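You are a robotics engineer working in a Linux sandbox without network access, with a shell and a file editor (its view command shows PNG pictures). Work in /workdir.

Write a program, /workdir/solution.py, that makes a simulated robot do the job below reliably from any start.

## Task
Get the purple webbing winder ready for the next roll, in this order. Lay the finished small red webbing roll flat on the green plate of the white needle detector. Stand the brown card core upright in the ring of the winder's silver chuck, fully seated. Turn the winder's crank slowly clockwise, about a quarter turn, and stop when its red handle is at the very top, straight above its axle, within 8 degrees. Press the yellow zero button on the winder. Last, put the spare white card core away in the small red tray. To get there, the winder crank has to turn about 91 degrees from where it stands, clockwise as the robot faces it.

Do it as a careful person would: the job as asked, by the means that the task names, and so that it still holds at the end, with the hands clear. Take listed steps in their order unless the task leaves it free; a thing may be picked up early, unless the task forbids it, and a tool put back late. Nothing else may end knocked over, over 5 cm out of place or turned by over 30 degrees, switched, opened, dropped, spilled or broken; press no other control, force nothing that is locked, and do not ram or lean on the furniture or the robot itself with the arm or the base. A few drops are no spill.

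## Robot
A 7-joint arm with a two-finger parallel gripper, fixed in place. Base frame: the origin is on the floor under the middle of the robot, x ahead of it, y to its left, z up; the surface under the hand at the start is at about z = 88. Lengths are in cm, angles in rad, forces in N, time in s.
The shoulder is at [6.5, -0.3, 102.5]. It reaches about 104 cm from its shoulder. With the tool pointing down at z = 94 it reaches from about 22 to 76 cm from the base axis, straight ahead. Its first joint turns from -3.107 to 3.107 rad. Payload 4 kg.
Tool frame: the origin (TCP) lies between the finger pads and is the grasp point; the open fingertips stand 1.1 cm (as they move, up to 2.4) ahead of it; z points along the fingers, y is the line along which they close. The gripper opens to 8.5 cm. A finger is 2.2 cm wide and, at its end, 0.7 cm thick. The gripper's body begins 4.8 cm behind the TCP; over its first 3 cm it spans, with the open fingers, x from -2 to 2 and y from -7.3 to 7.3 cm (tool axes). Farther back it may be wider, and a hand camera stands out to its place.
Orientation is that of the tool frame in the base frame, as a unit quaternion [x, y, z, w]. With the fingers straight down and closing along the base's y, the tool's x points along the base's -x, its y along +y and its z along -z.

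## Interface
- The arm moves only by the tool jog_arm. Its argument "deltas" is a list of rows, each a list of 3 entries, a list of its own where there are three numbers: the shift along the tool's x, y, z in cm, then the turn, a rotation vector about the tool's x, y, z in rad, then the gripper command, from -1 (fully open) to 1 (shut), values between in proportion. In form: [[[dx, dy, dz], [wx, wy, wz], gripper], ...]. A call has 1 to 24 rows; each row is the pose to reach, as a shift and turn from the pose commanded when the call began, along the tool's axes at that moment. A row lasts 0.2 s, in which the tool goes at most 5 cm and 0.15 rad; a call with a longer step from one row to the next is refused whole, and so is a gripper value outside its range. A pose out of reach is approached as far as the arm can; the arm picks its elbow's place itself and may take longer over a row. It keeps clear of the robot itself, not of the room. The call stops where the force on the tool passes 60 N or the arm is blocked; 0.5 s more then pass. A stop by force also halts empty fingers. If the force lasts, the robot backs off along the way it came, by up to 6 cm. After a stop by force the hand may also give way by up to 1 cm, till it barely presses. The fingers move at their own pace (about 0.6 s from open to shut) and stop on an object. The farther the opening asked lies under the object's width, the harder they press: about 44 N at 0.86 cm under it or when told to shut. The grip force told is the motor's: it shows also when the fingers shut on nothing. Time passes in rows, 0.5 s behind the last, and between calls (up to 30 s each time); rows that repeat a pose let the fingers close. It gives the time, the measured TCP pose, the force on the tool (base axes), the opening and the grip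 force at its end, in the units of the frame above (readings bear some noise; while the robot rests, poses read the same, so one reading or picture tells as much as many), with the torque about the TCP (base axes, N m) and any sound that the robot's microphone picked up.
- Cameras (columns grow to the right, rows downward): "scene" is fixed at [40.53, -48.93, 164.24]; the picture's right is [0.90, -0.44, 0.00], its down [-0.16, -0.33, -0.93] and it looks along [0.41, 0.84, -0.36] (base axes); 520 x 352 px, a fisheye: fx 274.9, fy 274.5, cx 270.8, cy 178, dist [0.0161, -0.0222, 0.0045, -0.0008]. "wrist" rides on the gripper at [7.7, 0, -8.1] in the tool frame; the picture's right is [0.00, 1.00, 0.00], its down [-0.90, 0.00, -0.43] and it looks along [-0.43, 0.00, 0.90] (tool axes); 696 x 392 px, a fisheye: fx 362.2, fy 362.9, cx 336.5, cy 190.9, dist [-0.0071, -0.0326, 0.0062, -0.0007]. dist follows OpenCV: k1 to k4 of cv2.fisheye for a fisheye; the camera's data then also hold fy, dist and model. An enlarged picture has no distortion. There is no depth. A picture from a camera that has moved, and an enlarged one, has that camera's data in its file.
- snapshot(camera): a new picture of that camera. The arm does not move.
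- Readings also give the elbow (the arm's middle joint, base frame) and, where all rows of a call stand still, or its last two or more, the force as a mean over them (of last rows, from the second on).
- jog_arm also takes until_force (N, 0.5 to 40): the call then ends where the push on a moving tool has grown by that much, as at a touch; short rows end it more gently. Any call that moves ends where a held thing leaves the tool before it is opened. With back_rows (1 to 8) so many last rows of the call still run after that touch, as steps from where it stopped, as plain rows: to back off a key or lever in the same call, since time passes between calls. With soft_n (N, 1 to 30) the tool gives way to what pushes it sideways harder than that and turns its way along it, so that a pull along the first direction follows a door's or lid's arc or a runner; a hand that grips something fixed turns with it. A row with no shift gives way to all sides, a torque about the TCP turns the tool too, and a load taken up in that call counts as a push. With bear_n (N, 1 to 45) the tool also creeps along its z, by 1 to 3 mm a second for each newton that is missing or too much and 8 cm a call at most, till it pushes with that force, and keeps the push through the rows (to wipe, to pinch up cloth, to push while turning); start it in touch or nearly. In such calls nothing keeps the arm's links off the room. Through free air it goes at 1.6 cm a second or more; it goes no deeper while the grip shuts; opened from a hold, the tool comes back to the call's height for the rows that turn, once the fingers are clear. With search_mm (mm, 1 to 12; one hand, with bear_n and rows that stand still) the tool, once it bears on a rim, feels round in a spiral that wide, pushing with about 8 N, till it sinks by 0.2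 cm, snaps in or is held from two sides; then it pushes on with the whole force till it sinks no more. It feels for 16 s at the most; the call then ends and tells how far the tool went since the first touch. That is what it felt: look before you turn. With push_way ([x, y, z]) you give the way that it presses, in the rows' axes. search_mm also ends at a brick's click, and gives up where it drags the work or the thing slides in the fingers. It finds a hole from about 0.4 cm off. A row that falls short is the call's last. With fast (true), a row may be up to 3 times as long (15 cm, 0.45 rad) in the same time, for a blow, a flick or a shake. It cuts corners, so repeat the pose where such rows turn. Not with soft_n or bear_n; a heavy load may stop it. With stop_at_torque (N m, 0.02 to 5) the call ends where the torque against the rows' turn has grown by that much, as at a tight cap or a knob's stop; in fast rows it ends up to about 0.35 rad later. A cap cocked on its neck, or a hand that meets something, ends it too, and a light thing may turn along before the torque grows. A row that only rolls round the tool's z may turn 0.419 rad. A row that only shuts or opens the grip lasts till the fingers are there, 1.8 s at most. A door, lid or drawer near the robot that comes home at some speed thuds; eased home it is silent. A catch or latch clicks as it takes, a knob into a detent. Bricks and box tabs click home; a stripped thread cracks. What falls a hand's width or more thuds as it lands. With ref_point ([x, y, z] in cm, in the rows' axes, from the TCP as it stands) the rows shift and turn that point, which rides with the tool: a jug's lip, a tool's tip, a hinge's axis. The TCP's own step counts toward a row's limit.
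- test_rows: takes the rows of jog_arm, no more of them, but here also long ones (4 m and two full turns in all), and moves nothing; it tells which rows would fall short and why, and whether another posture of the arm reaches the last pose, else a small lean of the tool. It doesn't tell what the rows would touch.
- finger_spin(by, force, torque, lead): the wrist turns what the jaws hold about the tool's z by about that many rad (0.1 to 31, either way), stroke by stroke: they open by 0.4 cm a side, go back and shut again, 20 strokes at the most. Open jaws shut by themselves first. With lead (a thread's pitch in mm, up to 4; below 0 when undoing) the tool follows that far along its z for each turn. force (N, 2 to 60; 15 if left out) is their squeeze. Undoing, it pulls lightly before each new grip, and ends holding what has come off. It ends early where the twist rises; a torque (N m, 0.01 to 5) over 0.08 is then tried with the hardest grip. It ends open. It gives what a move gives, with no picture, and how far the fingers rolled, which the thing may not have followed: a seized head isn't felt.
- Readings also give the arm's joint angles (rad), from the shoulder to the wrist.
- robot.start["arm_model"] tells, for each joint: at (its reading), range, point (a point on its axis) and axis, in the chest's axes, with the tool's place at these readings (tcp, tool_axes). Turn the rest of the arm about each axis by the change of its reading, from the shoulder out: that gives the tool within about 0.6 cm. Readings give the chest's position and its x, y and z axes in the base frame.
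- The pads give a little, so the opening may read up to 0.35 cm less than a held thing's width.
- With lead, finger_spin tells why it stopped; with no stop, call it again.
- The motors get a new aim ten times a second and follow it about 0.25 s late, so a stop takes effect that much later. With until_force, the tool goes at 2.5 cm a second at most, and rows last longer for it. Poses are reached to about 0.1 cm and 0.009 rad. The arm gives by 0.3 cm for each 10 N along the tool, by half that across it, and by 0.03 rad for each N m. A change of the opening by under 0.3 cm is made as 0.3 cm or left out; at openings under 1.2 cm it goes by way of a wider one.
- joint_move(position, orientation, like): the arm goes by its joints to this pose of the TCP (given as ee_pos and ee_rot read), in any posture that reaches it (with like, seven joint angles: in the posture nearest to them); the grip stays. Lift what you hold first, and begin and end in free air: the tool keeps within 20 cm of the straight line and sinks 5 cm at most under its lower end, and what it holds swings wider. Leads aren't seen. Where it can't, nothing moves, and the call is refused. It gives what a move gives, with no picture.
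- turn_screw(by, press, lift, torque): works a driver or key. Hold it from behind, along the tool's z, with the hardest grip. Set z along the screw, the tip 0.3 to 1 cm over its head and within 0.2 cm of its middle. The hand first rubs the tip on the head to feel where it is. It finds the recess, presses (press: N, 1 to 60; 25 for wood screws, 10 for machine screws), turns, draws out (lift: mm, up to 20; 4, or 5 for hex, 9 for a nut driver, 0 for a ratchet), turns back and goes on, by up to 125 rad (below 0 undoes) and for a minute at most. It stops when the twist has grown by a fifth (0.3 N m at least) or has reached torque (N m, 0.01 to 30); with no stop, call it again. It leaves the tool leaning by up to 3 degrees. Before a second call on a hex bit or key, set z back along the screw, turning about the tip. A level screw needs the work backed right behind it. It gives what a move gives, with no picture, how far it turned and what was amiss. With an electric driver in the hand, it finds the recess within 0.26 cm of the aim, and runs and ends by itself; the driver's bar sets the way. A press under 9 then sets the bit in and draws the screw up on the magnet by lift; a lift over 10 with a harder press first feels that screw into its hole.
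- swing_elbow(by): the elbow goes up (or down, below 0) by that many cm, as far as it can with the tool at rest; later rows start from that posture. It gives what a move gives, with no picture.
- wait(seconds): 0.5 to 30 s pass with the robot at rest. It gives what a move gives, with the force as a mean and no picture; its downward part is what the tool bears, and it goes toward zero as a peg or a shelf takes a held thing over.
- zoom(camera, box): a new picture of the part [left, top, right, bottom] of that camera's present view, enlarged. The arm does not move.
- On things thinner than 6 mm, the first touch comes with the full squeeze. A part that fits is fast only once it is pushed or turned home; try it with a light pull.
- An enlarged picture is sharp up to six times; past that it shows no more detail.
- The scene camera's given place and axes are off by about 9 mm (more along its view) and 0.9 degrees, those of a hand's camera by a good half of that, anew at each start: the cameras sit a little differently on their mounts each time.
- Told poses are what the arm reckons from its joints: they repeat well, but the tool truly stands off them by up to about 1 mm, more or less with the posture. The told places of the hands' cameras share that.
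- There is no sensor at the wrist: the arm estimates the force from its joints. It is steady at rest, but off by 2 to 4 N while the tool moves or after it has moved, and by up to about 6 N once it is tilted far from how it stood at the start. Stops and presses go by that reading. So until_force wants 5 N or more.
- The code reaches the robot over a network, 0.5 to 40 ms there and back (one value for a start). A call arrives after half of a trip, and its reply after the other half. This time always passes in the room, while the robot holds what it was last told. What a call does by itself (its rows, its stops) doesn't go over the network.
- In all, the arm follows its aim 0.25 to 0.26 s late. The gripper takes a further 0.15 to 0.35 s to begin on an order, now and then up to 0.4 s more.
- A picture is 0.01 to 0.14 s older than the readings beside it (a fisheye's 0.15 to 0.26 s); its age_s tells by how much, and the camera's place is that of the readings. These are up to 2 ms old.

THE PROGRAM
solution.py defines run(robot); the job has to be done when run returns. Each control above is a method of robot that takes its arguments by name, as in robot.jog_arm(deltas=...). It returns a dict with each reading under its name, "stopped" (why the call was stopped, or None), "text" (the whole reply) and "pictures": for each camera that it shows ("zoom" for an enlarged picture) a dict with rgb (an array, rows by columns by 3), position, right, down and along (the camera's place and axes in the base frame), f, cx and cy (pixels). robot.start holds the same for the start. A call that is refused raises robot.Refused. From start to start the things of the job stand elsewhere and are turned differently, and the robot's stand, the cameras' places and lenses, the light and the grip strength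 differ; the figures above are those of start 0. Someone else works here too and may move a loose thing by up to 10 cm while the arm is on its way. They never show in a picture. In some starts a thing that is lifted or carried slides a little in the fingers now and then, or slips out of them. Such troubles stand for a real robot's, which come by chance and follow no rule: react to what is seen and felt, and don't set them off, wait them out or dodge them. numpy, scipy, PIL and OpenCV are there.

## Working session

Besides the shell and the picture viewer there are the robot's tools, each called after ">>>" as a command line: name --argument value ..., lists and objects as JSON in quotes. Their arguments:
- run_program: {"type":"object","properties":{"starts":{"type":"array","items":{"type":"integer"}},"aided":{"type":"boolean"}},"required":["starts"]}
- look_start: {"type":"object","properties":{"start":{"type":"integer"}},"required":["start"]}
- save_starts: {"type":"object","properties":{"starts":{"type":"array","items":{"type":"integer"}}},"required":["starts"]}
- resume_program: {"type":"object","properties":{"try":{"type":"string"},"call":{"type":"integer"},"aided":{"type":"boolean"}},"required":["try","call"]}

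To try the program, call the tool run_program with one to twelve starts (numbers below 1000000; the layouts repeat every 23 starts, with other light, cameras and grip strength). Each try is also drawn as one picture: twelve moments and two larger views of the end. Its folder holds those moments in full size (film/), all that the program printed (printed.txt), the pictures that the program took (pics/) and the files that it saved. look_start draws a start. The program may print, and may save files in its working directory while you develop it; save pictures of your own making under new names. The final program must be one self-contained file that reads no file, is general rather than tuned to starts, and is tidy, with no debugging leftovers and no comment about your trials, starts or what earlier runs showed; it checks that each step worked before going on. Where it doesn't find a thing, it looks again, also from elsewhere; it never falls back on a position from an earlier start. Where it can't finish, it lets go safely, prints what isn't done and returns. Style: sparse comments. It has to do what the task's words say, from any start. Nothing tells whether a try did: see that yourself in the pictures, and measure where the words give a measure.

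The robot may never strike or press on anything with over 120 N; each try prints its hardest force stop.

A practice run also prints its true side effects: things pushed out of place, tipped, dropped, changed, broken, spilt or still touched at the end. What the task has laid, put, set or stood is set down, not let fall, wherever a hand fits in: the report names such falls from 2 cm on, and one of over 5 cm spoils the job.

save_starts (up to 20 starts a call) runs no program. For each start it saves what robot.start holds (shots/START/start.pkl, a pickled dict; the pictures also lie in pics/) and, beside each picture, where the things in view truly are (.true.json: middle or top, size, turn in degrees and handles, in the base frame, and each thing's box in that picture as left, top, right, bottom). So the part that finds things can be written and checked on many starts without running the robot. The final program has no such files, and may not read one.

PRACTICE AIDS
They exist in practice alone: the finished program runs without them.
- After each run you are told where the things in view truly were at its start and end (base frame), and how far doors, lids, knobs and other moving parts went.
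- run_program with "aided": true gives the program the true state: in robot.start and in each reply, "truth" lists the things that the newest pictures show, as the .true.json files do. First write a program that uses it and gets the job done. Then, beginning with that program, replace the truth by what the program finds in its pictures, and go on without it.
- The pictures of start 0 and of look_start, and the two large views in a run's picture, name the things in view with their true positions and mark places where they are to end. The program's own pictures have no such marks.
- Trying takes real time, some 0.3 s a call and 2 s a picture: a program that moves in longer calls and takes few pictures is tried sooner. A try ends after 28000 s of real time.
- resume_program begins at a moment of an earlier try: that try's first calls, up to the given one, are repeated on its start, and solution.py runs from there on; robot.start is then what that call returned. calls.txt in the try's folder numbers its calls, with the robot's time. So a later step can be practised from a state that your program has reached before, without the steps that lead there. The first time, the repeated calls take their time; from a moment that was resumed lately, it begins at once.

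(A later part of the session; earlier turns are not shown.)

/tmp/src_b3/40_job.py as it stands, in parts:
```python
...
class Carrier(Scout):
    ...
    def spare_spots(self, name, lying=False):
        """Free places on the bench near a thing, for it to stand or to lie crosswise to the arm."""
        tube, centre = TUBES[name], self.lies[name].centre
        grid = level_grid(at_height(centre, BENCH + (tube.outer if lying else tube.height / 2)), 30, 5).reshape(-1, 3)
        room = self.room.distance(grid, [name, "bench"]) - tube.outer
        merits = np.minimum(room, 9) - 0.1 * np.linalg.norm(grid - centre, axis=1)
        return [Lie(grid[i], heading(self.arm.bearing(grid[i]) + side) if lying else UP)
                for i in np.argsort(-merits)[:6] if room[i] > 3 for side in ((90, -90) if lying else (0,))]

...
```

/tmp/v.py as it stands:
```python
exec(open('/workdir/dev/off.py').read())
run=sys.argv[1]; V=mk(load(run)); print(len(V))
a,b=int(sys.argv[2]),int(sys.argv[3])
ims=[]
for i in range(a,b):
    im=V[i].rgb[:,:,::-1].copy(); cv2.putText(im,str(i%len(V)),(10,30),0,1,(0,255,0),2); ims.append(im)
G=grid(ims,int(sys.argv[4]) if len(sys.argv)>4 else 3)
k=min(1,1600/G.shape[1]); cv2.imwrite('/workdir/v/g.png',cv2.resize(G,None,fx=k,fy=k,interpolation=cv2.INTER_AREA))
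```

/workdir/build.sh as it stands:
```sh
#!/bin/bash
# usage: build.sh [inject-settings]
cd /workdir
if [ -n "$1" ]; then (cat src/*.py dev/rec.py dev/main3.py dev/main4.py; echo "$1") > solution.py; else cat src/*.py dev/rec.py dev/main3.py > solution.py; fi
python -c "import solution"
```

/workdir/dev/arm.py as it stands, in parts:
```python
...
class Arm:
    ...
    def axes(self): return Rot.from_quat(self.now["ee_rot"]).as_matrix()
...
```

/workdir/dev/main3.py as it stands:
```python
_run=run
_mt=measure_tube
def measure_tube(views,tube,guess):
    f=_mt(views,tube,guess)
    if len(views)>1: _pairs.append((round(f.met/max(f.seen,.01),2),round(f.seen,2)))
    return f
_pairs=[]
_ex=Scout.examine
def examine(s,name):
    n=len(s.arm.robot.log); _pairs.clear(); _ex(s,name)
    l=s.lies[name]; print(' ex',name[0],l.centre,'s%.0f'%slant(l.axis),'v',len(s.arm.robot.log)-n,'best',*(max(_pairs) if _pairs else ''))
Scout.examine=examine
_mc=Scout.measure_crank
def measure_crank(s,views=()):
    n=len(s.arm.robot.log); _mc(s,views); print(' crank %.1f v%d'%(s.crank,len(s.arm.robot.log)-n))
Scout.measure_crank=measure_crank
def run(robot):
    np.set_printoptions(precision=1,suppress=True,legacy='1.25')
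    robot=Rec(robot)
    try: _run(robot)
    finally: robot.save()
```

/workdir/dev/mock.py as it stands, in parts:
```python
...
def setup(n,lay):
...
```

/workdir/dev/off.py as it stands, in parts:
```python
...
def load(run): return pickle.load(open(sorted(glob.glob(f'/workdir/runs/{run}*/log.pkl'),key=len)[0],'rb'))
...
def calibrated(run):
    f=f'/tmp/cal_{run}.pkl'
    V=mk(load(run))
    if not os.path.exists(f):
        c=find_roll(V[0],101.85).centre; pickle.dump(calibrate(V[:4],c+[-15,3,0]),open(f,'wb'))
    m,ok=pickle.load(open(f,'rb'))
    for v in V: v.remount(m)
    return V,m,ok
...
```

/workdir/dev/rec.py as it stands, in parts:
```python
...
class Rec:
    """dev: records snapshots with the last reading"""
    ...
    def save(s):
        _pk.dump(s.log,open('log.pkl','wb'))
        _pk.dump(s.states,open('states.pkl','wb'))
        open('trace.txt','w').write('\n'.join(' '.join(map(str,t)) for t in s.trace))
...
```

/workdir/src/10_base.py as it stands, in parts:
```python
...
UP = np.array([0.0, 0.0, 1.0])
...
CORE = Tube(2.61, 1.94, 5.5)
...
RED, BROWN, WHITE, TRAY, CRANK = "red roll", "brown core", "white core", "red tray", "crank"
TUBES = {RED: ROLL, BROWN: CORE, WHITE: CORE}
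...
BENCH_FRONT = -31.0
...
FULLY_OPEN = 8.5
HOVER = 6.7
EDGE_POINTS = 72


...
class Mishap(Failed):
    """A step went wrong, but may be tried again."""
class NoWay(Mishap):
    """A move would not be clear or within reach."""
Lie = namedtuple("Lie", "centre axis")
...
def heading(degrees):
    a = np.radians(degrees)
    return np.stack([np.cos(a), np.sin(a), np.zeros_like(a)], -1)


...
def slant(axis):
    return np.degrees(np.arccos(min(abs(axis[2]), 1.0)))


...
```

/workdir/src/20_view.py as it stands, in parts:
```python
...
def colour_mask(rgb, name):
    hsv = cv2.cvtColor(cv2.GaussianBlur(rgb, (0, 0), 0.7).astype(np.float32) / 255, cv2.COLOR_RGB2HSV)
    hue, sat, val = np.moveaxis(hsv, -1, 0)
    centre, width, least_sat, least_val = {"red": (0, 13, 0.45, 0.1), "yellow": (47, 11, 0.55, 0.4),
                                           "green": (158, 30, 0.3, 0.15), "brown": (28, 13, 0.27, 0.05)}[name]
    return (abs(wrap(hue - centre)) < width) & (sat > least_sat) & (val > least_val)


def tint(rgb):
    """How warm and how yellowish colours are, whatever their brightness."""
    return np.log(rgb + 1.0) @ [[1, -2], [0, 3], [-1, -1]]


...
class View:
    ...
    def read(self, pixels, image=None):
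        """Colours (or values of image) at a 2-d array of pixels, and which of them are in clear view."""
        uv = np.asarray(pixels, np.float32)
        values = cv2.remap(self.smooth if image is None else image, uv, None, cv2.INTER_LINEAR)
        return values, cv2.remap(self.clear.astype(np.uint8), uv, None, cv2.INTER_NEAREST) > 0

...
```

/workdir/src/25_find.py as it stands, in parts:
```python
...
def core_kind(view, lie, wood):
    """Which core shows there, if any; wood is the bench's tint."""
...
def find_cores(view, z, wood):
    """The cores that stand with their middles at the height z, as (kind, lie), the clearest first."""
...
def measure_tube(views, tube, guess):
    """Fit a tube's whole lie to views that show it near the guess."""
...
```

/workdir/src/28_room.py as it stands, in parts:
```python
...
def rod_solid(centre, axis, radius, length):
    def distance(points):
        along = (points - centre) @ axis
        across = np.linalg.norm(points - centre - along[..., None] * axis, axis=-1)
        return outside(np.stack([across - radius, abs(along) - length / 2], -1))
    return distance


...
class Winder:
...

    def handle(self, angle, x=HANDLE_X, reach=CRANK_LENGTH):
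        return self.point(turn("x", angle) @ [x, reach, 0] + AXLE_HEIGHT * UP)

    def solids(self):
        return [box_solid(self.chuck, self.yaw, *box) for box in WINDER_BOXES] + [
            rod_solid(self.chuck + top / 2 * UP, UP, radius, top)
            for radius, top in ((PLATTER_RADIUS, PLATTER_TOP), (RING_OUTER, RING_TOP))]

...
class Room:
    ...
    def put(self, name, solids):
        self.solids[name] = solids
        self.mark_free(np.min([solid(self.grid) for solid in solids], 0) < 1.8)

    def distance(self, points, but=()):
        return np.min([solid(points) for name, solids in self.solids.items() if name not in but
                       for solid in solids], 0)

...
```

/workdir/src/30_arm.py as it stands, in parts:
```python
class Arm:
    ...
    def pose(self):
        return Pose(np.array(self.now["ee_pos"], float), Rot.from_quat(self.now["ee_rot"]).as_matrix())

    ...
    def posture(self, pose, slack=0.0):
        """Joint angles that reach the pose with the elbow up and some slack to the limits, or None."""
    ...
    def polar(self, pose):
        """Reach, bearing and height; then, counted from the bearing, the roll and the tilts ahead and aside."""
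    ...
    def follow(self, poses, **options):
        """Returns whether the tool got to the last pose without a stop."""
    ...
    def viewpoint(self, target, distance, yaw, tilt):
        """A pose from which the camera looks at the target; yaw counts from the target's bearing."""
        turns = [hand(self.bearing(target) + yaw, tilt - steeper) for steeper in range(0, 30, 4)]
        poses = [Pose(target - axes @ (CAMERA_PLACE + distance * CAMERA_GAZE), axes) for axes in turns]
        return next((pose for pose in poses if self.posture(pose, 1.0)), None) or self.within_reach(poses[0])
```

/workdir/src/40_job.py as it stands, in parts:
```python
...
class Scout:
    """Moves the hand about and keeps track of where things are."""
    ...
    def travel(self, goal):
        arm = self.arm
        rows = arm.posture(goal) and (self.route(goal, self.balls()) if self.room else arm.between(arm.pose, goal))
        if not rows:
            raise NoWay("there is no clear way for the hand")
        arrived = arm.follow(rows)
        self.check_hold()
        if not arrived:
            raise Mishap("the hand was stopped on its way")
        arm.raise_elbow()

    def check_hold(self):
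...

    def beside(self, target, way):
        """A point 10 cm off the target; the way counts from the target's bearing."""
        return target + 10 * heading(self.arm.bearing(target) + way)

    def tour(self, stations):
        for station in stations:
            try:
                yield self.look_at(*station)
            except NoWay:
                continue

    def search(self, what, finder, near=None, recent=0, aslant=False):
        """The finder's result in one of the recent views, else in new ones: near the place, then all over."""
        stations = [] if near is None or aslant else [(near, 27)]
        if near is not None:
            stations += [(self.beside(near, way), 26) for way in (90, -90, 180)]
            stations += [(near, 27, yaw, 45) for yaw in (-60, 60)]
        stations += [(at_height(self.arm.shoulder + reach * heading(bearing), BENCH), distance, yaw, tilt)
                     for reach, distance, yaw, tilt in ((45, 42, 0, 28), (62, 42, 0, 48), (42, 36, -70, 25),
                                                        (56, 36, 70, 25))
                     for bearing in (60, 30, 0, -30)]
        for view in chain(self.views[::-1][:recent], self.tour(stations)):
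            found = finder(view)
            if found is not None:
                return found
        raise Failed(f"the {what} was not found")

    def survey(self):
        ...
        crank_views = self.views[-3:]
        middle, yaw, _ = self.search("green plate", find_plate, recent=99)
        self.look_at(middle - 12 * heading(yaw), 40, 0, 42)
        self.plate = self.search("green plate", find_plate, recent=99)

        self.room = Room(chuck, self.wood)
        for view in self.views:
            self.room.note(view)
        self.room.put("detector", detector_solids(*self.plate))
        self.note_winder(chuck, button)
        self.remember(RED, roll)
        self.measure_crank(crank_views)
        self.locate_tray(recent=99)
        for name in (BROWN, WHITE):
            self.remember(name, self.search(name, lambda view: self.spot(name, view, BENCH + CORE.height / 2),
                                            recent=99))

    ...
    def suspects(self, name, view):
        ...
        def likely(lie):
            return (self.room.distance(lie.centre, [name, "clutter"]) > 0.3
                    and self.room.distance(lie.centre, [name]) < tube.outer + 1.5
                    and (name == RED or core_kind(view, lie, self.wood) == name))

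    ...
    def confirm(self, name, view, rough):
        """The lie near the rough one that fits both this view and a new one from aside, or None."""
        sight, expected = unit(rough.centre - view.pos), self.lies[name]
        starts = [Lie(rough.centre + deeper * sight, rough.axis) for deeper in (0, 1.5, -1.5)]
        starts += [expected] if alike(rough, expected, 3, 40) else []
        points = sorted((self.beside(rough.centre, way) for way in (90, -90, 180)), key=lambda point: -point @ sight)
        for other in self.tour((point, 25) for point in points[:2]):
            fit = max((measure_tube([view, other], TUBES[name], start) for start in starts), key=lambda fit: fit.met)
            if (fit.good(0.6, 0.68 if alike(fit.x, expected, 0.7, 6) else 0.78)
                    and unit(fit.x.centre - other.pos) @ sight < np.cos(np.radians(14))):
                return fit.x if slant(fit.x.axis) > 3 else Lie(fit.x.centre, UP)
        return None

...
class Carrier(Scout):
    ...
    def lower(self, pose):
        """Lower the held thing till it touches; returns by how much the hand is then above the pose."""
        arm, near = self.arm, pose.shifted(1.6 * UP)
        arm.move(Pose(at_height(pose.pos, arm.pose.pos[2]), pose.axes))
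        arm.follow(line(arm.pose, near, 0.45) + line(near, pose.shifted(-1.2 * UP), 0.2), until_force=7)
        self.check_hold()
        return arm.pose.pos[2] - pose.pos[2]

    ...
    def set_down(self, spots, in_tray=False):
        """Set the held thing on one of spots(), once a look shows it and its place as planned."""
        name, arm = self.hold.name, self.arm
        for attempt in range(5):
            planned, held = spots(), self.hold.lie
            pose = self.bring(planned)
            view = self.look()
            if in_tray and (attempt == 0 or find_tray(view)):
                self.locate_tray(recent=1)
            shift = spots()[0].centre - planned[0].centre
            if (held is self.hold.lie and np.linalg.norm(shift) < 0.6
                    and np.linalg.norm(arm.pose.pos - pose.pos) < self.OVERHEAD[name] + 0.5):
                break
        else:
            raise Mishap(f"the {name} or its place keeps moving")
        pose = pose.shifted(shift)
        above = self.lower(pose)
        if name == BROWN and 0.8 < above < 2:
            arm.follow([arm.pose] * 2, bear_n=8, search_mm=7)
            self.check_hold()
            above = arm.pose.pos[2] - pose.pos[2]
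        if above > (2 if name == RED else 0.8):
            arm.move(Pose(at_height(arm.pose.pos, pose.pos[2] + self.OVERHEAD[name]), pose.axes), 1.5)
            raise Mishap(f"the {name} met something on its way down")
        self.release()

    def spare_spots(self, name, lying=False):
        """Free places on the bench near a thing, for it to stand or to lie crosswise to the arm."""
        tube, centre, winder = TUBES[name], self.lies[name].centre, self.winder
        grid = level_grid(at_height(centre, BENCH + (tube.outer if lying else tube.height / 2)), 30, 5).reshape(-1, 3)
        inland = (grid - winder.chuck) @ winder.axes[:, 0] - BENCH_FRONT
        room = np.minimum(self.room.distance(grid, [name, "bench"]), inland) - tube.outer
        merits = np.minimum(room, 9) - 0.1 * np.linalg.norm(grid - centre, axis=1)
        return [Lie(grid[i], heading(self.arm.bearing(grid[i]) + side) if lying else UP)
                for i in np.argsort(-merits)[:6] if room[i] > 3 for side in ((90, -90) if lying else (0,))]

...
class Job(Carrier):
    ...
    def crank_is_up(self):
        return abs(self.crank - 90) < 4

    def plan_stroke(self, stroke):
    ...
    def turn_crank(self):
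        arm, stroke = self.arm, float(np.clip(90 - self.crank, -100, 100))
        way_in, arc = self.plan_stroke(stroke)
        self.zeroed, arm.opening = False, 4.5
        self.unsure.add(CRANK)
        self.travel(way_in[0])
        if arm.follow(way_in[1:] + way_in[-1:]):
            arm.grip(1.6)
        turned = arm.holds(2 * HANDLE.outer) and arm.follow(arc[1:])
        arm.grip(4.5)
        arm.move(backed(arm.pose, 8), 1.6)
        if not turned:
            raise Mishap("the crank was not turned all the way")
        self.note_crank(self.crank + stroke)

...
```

```bash
cd /workdir && tail -n 32 runs/018_start59/trace.txt | sed "s/\[('roll.*//; s/\[('core.*//; s/\[('tray.*//" | cut -c1-330 | sed -n '1,12p'; grep -h -o "'[^']*\(short\|reach\|itself\|blocked\)[^']*'" runs/*/trace.txt | sed 's/[0-9.]\+/N/g' | sort | uniq -c
```

```text
jog_arm 8 {} 477.2 [27.56, 6.78, 101.56] [-0.3, 0.5, 0.8] 5.12 [0.112, 0.281, -0.091, 1.801, -0.072, 1.623, -0.185] ['mean force: [-0.07, 0.2, 0.66]'] 69 
jog_arm 1 {} 477.9 [27.56, 6.77, 101.56] [-0.3, 0.5, 0.8] 5.12 [0.112, 0.281, -0.091, 1.801, -0.072, 1.623, -0.185] ['mean force: [-0.36, 0.49, 0.8]'] 69 
jog_arm 5 {} 480.0 [27.98, 6.46, 101.69] [-0.2, 0.9, -0.2] 5.12 [0.079, 0.326, -0.08, 1.768, -0.093, 1.669, -0.14] ['mean force: [-0.45, 0.23, 0.47]'] 70 
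jog_arm 1 {} 480.7 [27.97, 6.46, 101.68] [-0.2, 0.8, -0.2] 5.12 [0.079, 0.326, -0.08, 1.768, -0.093, 1.669, -0.14] ['mean force: [-0.19, 0.85, -0.17]'] 70 
jog_arm 5 {} 482.7 [27.54, 6.6, 101.73] [0.7, 0.6, 0.2] 5.12 [0.096, 0.244, -0.087, 1.82, -0.08, 1.597, -0.169] ['mean force: [0.37, 0.51, 0.12]'] 71 
jog_arm 1 {} 483.4 [27.54, 6.59, 101.72] [0.7, 0.6, 0.2] 5.12 [0.096, 0.244, -0.087, 1.82, -0.08, 1.597, -0.169] ['mean force: [0.7, 0.62, 0.16]'] 71 
jog_arm 1 {} 484.5 [27.53, 6.5, 101.82] [0.1, -0.7, 0.0] 5.12 [0.094, 0.243, -0.086, 1.82, -0.079, 1.6, -0.168] [] 72 
jog_arm 24 {'until_force': 7} 490.0 [27.53, 6.59, 94.12] [-0.1, 0.0, 0.3] 5.12 [0.105, 0.349, -0.087, 1.958, -0.068, 1.349, -0.157] ["stopped in row 24: the force on the tool changed by as much as was asked; the commanded pose now lies on the row's line, as far along as the tool got"] 72 
jog_arm 2 {} 491.3 [27.53, 6.59, 94.12] [-0.2, 0.0, 0.5] 7.16 [0.105, 0.349, -0.087, 1.958, -0.068, 1.349, -0.157] ['mean force: [-0.14, 0.01, 0.46]'] 72 
jog_arm 3 {} 492.4 [29.53, 6.52, 97.64] [-2.3, -0.1, 1.6] 7.16 [0.096, 0.335, -0.084, 1.841, -0.066, 1.484, -0.152] [] 72 
jog_arm 22 {} 497.3 [63.06, -7.73, 110.73] [0.6, -0.4, 0.7] 7.16 [-0.101, 0.286, 0.051, 1.436, -0.026, 0.929, 0.023] ['mean force: [0.78, -0.29, 0.89]'] 72 
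jog_arm 1 {} 498.1 [63.05, -7.72, 110.75] [0.5, -0.4, 0.7] 7.16 [-0.101, 0.286, 0.051, 1.436, -0.026, 0.929, 0.023] ['mean force: [0.54, -0.39, 0.68]'] 72 
     14 's body; short by N cm and N rad)"] N [('
```

```bash
cd /workdir && grep -n "short by" runs/*/trace.txt | sed "s/\[('roll.*//; s/\[('core.*//; s/\[('tray.*//" | cut -c1-380 | sed -n '1,5p'; cat > /tmp/near.py <<'E'
exec(open('/workdir/dev/mock.py').read().split("if __name__")[0])
bot,job=setup(13,L[13]); arm=job.arm; print(arm.shoulder,arm.links)
t=np.array([26.9,6.6,91.1])
for p in [job.beside(t,w) for w in (90,-90,180)]:
    q=arm.viewpoint(p,26,0,28); print(q.pos,arm.polar(q),np.round(arm.posture(q),2))
E
python /tmp/near.py; for n in $(seq 0 22); do python -c "
import pickle;s=pickle.load(open('/workdir/shots/$n/start.pkl','rb'));print(s['arm_model']['point'][0],s['chest position'],end=' ')"; done | cut -c1-400
```

```text
runs/013_start5/trace.txt:35:jog_arm 24 {} 91.7 [40.71, 45.24, 99.95] [-1.8, -1.5, 0.2] 0.94 [-1.288, -0.672, -2.105, 1.665, 0.07, 0.613, -1.028] ["out of reach, approached as far as the arm can: row 14 (row 14: the arm would meet the robot's body; short by 0.4 cm and 0.052 rad)"] 12 
runs/013_start5/trace.txt:40:jog_arm 14 {} 103.2 [33.09, 48.98, 110.01] [-1.9, -2.0, 1.7] 0.0 [-1.548, -0.335, -2.745, 1.515, 0.492, 0.927, -1.121] ["out of reach, approached as far as the arm can: row 9 (row 9: the arm would meet the robot's body; short by 0.8 cm and 0.105 rad)"] 13 
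runs/013_start6/trace.txt:42:jog_arm 24 {} 106.2 [34.48, 22.44, 128.09] [-1.5, -0.8, -1.1] 0.9 [-1.684, -0.161, -2.82, 1.223, 0.752, 1.866, -1.587] ["out of reach, approached as far as the arm can: row 9 (row 9: the arm would meet the robot's body; short by 1.2 cm and 0.122 rad)"] 13 
runs/018_start59/trace.txt:225:jog_arm 22 {} 527.0 [4.78, 11.5, 106.62] [2.3, 0.4, 0.5] 7.16 [1.203, -0.438, -0.227, 2.094, -0.08, 1.553, 1.925] ["out of reach, approached as far as the arm can: row 6 (row 6: the arm would meet the robot's body; short by 0.3 cm and 0.052 rad)"] 76 
runs/018_start59/trace.txt:226:jog_arm 24 {} 528.5 [5.63, 12.47, 106.67] [-0.8, -0.6, 0.7] 7.16 [1.127, -0.438, -0.229, 2.089, -0.087, 1.531, 1.792] ["out of reach, approached as far as the arm can: row 5 (row 5: the arm would meet the robot's body; short by 1.0 cm and 0.157 rad)"] 76 
[  5.99   0.01 102.5 ] [42.08 31.44 30.95]
[ 23.23  15.54 106.84] [ 23.2   42.01 106.84   0.    16.     0.  ] [ 0.73 -0.4   0.    2.12 -0.    1.14 -0.  ]
[ 29.02  -2.83 106.84] [ 23.2   -7.03 106.84   0.    16.    -0.  ] [-0.12 -0.4   0.    2.12 -0.    1.14  0.  ]
[ 20.68   4.64 106.48] [ 15.4   17.49 106.48  -0.     0.     0.  ] [ 0.31 -0.38  0.    2.09 -0.    1.44  0.  ]
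[6.0, 0.0, -12.84] [-0.0, 0.01, 102.48] [6.0, 0.0, -12.84] [0.02, -0.01, 102.48] [6.0, 0.0, -12.84] [-0.0, 0.0, 102.47] [6.0, 0.0, -12.84] [-0.01, -0.0, 102.48] [6.0, 0.0, -12.84] [0.01, -0.0, 102.46] [6.0, 0.0, -12.84] [-0.0, 0.01, 102.48] [6.0, 0.0, -12.84] [0.03, -0.0, 102.49] [6.0, 0.0, -12.84] [-0.01, 0.0, 102.49] [6.0, 0.0, -12.84] [0.01, 0.0, 102.49] [6.0, 0.0, -12.84] [0.0, -0.0, 102.47] [
```

```bash
cd /workdir && python /tmp/v.py 018_start59 74 78 2; sed -n '219,226p' runs/018_start59/trace.txt | cut -c1-70
```

```text
76
jog_arm 24 {} 507.8 [30.22, 15.03, 109.94] [1.3, -1.9, 3.1] 7.16 [0.20
jog_arm 7 {} 509.7 [23.12, 15.57, 106.74] [-1.2, -0.7, 4.4] 7.16 [0.29
jog_arm 1 {} 510.4 [23.11, 15.56, 106.79] [-1.2, -0.7, 4.5] 7.16 [0.29
jog_arm 11 {} 516.3 [28.88, -2.8, 106.63] [0.8, 2.0, 0.8] 7.16 [-0.082
jog_arm 1 {} 517.0 [28.87, -2.78, 106.63] [0.8, 2.0, 0.8] 7.16 [-0.082
jog_arm 24 {} 525.3 [9.7, 13.53, 106.78] [3.0, -1.5, 2.0] 7.16 [0.941,
jog_arm 22 {} 527.0 [4.78, 11.5, 106.62] [2.3, 0.4, 0.5] 7.16 [1.203, 
jog_arm 24 {} 528.5 [5.63, 12.47, 106.67] [-0.8, -0.6, 0.7] 7.16 [1.12Traceback (most recent call last):
  File "/tmp/v.py", line 6, in <module>
    im=V[i].rgb[:,:,::-1].copy(); cv2.putText(im,str(i%len(V)),(10,30),0,1,(0,255,0),2); ims.append(im)
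       ~^^^
IndexError: list index out of range
```

View /workdir/v/g.png

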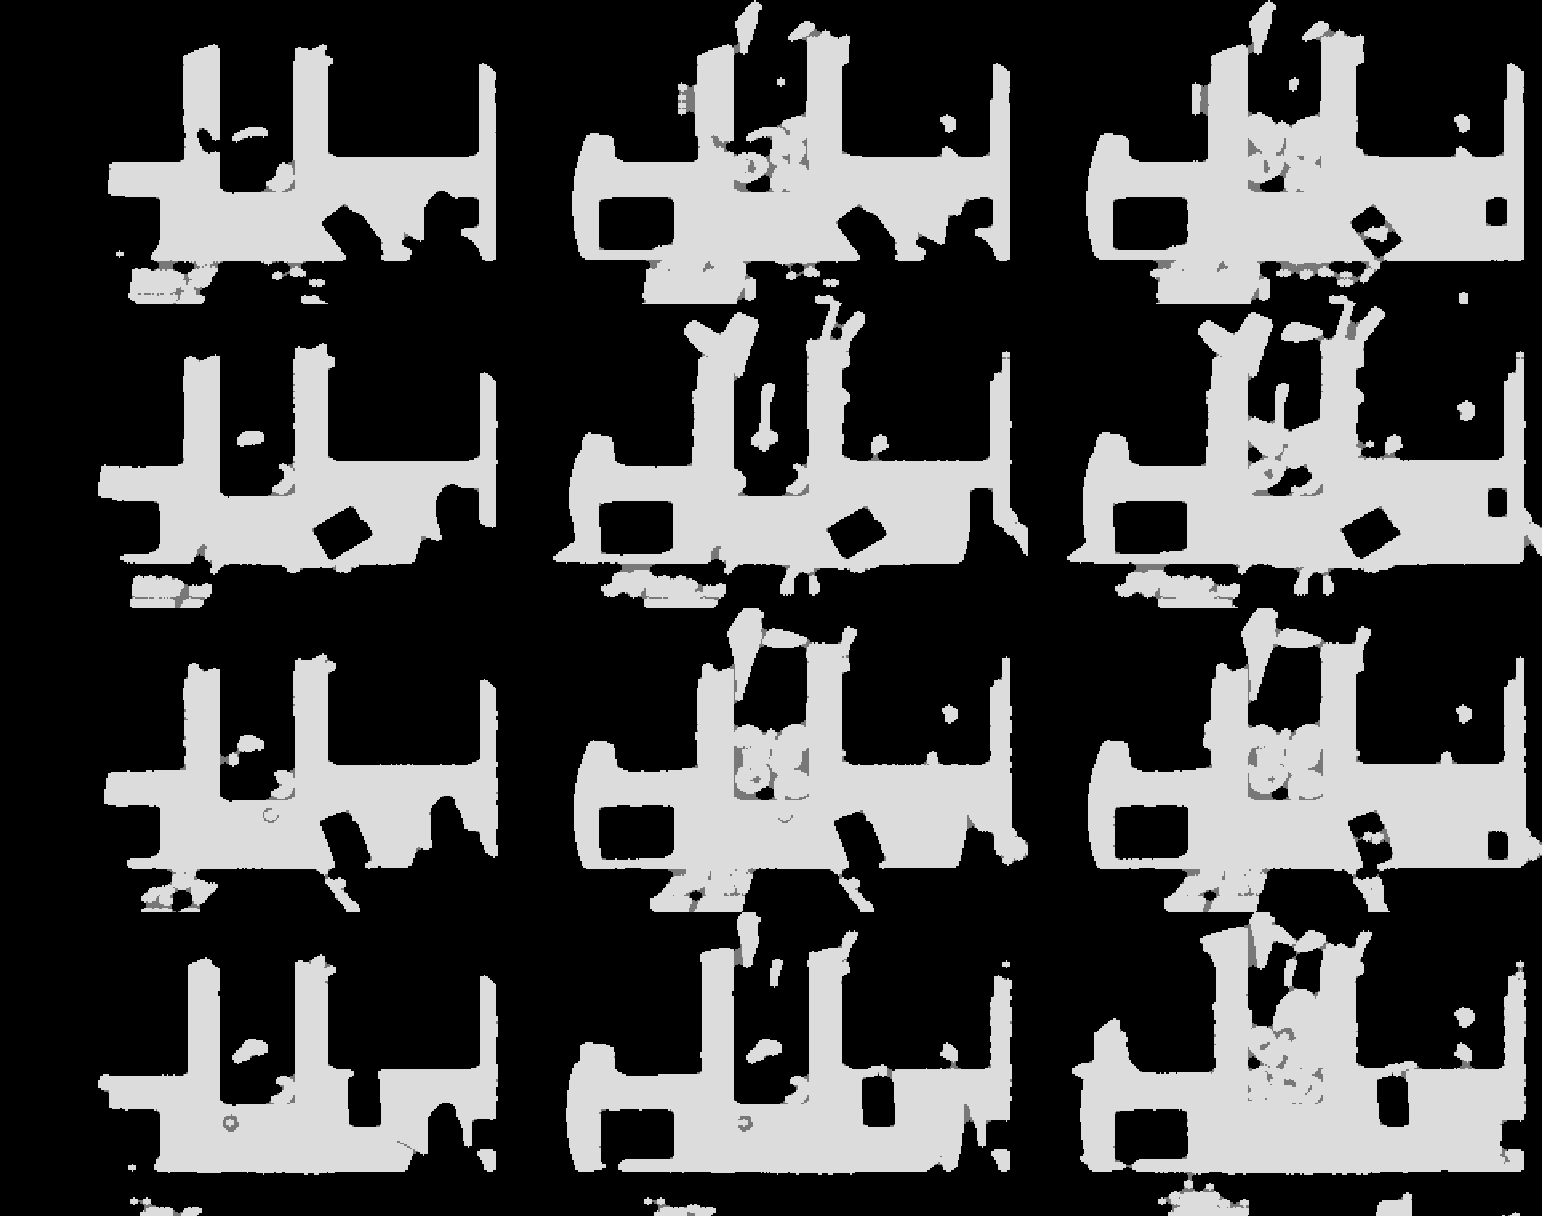

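```bash
cd /workdir && python /tmp/v.py 018_start59 74 76 2; cat > /tmp/r.py <<'E'
exec(open('/workdir/dev/off.py').read())
V,m,ok=calibrated('018_start59'); a,b=V[74],V[75]
print([t for t in b.truth if t['name']=='card core'])
g=Lie(np.array([26.9,6.6,91.1]),UP)
wood=np.median(np.concatenate([tint(v.smooth[colour_mask(v.rgb,'brown')&v.clear]) for v in V[:4]]),0)
for vs in ([a],[b],[a,b]): print(measure_tube(vs,CORE,g),core_kind(vs[0],g,wood))
for v in (a,b): print(find_cores(v,90.75,wood))
E
python /tmp/r.py
```

```text
76
[{'name': 'card core', 'centre': [50.7, 26.7, 102.1], 'size': [5.2, 5.2, 5.5], 'yaw': -168.0, 'tilt': 0, 'foot_top_z': [99.4, 104.9]}, {'name': 'card core', 'centre': [26.9, 6.6, 91.1], 'size': [5.2, 5.2, 5.5], 'yaw': 150.0, 'tilt': 180, 'foot_top_z': [88.4, 93.9]}]
Fit(x=Lie(centre=array([26.77,  6.87, 91.64]), axis=array([-0.01,  0.02,  1.  ])), seen=np.float64(0.4620253164556962), met=np.float64(0.3860759493670886)) None
Fit(x=Lie(centre=array([26.96,  6.41, 91.73]), axis=array([ 0.  , -0.03,  1.  ])), seen=np.float64(0.4430379746835443), met=np.float64(0.4050632911392405)) None
Fit(x=Lie(centre=array([26.83,  6.64, 91.07]), axis=array([0.01, 0.  , 1.  ])), seen=np.float64(0.45569620253164556), met=np.float64(0.4050632911392405)) None
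[]
[]
```

View /workdir/v/g.png

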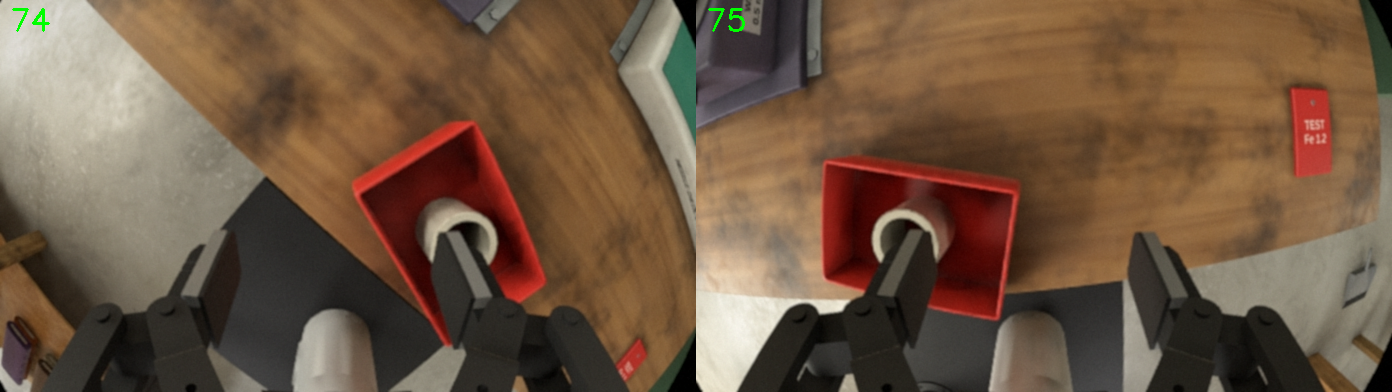

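```bash
cd /workdir && cat > /tmp/ed.py <<'E'
def edit(p,*pairs):
    s=open(p).read()
    for a,b in pairs:
        assert s.count(a)==1,(s.count(a),a)
        s=s.replace(a,b)
    open(p,'w').write(s)
E
python - <<'E'
exec(open('/tmp/ed.py').read())
edit('src/28_room.py',('''    def handle(self, angle''','''    def inland(self, points):
        """How far the points lie behind the bench's front edge."""
        return (points - self.chuck) @ self.axes[:, 0] - BENCH_FRONT

    def handle(self, angle'''))
edit('src/40_job.py',
('''    def beside(self, target, way):
        """A point 10 cm off the target; the way counts from the target's bearing."""
        return target + 10 * heading(self.arm.bearing(target) + way)
''','''    def beside(self, target):
        """Stations that look past the target, to its left, to its right and short of it."""
        bearing = self.arm.bearing(target)
        points = [target + 10 * heading(bearing + way) for way in (98, -98, 180)]
        return [(point, 26, bearing - self.arm.bearing(point)) for point in points]
'''),
('''            stations += [(self.beside(near, way), 26) for way in (90, -90, 180)]
            stations += [(near, 27, yaw, 45) for yaw in (-60, 60)]
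''','''            stations += self.beside(near) + [(near, 27, yaw, 45) for yaw in (-60, 60)]
'''),
('''        points = sorted((self.beside(rough.centre, way) for way in (90, -90, 180)), key=lambda point: -point @ sight)
        for other in self.tour((point, 25) for point in points[:2]):
''','''        for other in islice(self.tour(sorted(self.beside(rough.centre), key=lambda station: -station[0] @ sight)), 2):
'''),
('''            return (self.room.distance(lie.centre, [name, "clutter"]) > 0.3
''','''            return (self.winder.inland(lie.centre) > -1 and self.room.distance(lie.centre, [name, "clutter"]) > 0.3
'''),
('''        tube, centre, winder = TUBES[name], self.lies[name].centre, self.winder
''','''        tube, centre = TUBES[name], self.lies[name].centre
'''),
('''        inland = (grid - winder.chuck) @ winder.axes[:, 0] - BENCH_FRONT
        room = np.minimum(self.room.distance(grid, [name, "bench"]), inland) - tube.outer
''','''        room = np.minimum(self.room.distance(grid, [name, "bench"]), self.winder.inland(grid)) - tube.outer
'''),
('''        if not arrived:
            raise Mishap("the hand was stopped on its way")
''','''        if arm.now["stopped"]:
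            raise Mishap("the hand was stopped on its way")
        if not arrived:
            raise NoWay("the arm fell short of its aim")
'''),
('''        self.room.put("detector",''','''        self.room.solids["robot"] = [rod_solid(arm.shoulder - 10 * UP, UP, 7.5, 40)]
        self.room.put("detector",'''),
('''        above = self.lower(pose)
        if name == BROWN and 0.8 < above < 2:
            arm.follow([arm.pose] * 2, bear_n=8, search_mm=7)
            self.check_hold()
            above = arm.pose.pos[2] - pose.pos[2]
        if above > (2 if name == RED else 0.8):
''','''        if self.lower(pose) > (2 if name == RED else 0.65):
'''),
("        return abs(self.crank - 90) < 4\n","        return abs(self.crank - 90) < (5.5 if self.zeroed else 3)\n"),
("np.clip(90 - self.crank, -100, 100)","np.clip(90 + HANDLE_LAG - self.crank, -100, 100)"),
)
edit('src/10_base.py',("HOVER = 6.7\n","HOVER = 6.7\nHANDLE_LAG = 1.0  # the pads give, so the handle trails the hand\n"))
E
grep -n "stopped" runs/018_start59/trace.txt | grep -v "changed by as much" | wc -l; python - <<'E'
import pickle
L=pickle.load(open('/workdir/runs/018_start59/log.pkl','rb'))
print({str(l['stopped'])[:60] for _,l,r in L})
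E
grep -n "short" runs/018_start59/calls.txt | head -3; export OMP_NUM_THREADS=1; timeout 300 python dev/mock.py | cut -c1-150 | grep -v "^[0-9]* ok rows [0-9]* calls [0-9]* bad 0 .*as[0-9.]* $"
```

```text
1
{'None'}
```

```bash
cd /workdir && python - <<'E'
exec(open('/tmp/ed.py').read())
edit('src/40_job.py',('''        if arm.now["stopped"]:
            raise Mishap("the hand was stopped on its way")
        if not arrived:
            raise NoWay("the arm fell short of its aim")
''','''        if not arrived:
            raise (NoWay if "out of reach" in arm.now["text"] else Mishap)("the hand was stopped on its way")
'''))
open('dev/main3.py','w').write('''_run=run
_mt=measure_tube
def measure_tube(views,tube,guess):
    f=_mt(views,tube,guess)
    if len(views)>1: _pairs.append((round(f.met/max(f.seen,.01),2),round(f.seen,2)))
    return f
_pairs=[]; _out=[]
_ex=Scout.examine
def examine(s,name):
    n=len(s.arm.robot.log); _pairs.clear(); _ex(s,name); n=len(s.arm.robot.log)-n
    l=s.lies[name]
    if n>2 or slant(l.axis)>3 or name in s.fallen or _pairs[-1][0]<.8: print(' ex',name[0],l.centre,'s%.0f'%slant(l.axis),'v',n,'best',*max(_pairs))
Scout.examine=examine
_mc=Scout.measure_crank
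def measure_crank(s,views=()):
    n=len(s.arm.robot.log); _mc(s,views); n=len(s.arm.robot.log)-n; _out.append('%.1f'%s.crank+'*'*(n-2))
Scout.measure_crank=measure_crank
def run(robot):
    np.set_printoptions(precision=1,suppress=True,legacy='1.25')
    robot=Rec(robot)
    try: _run(robot)
    finally: robot.save(); print(' crank',*_out)
''')
E
./build.sh
```

```text
(no output)
```

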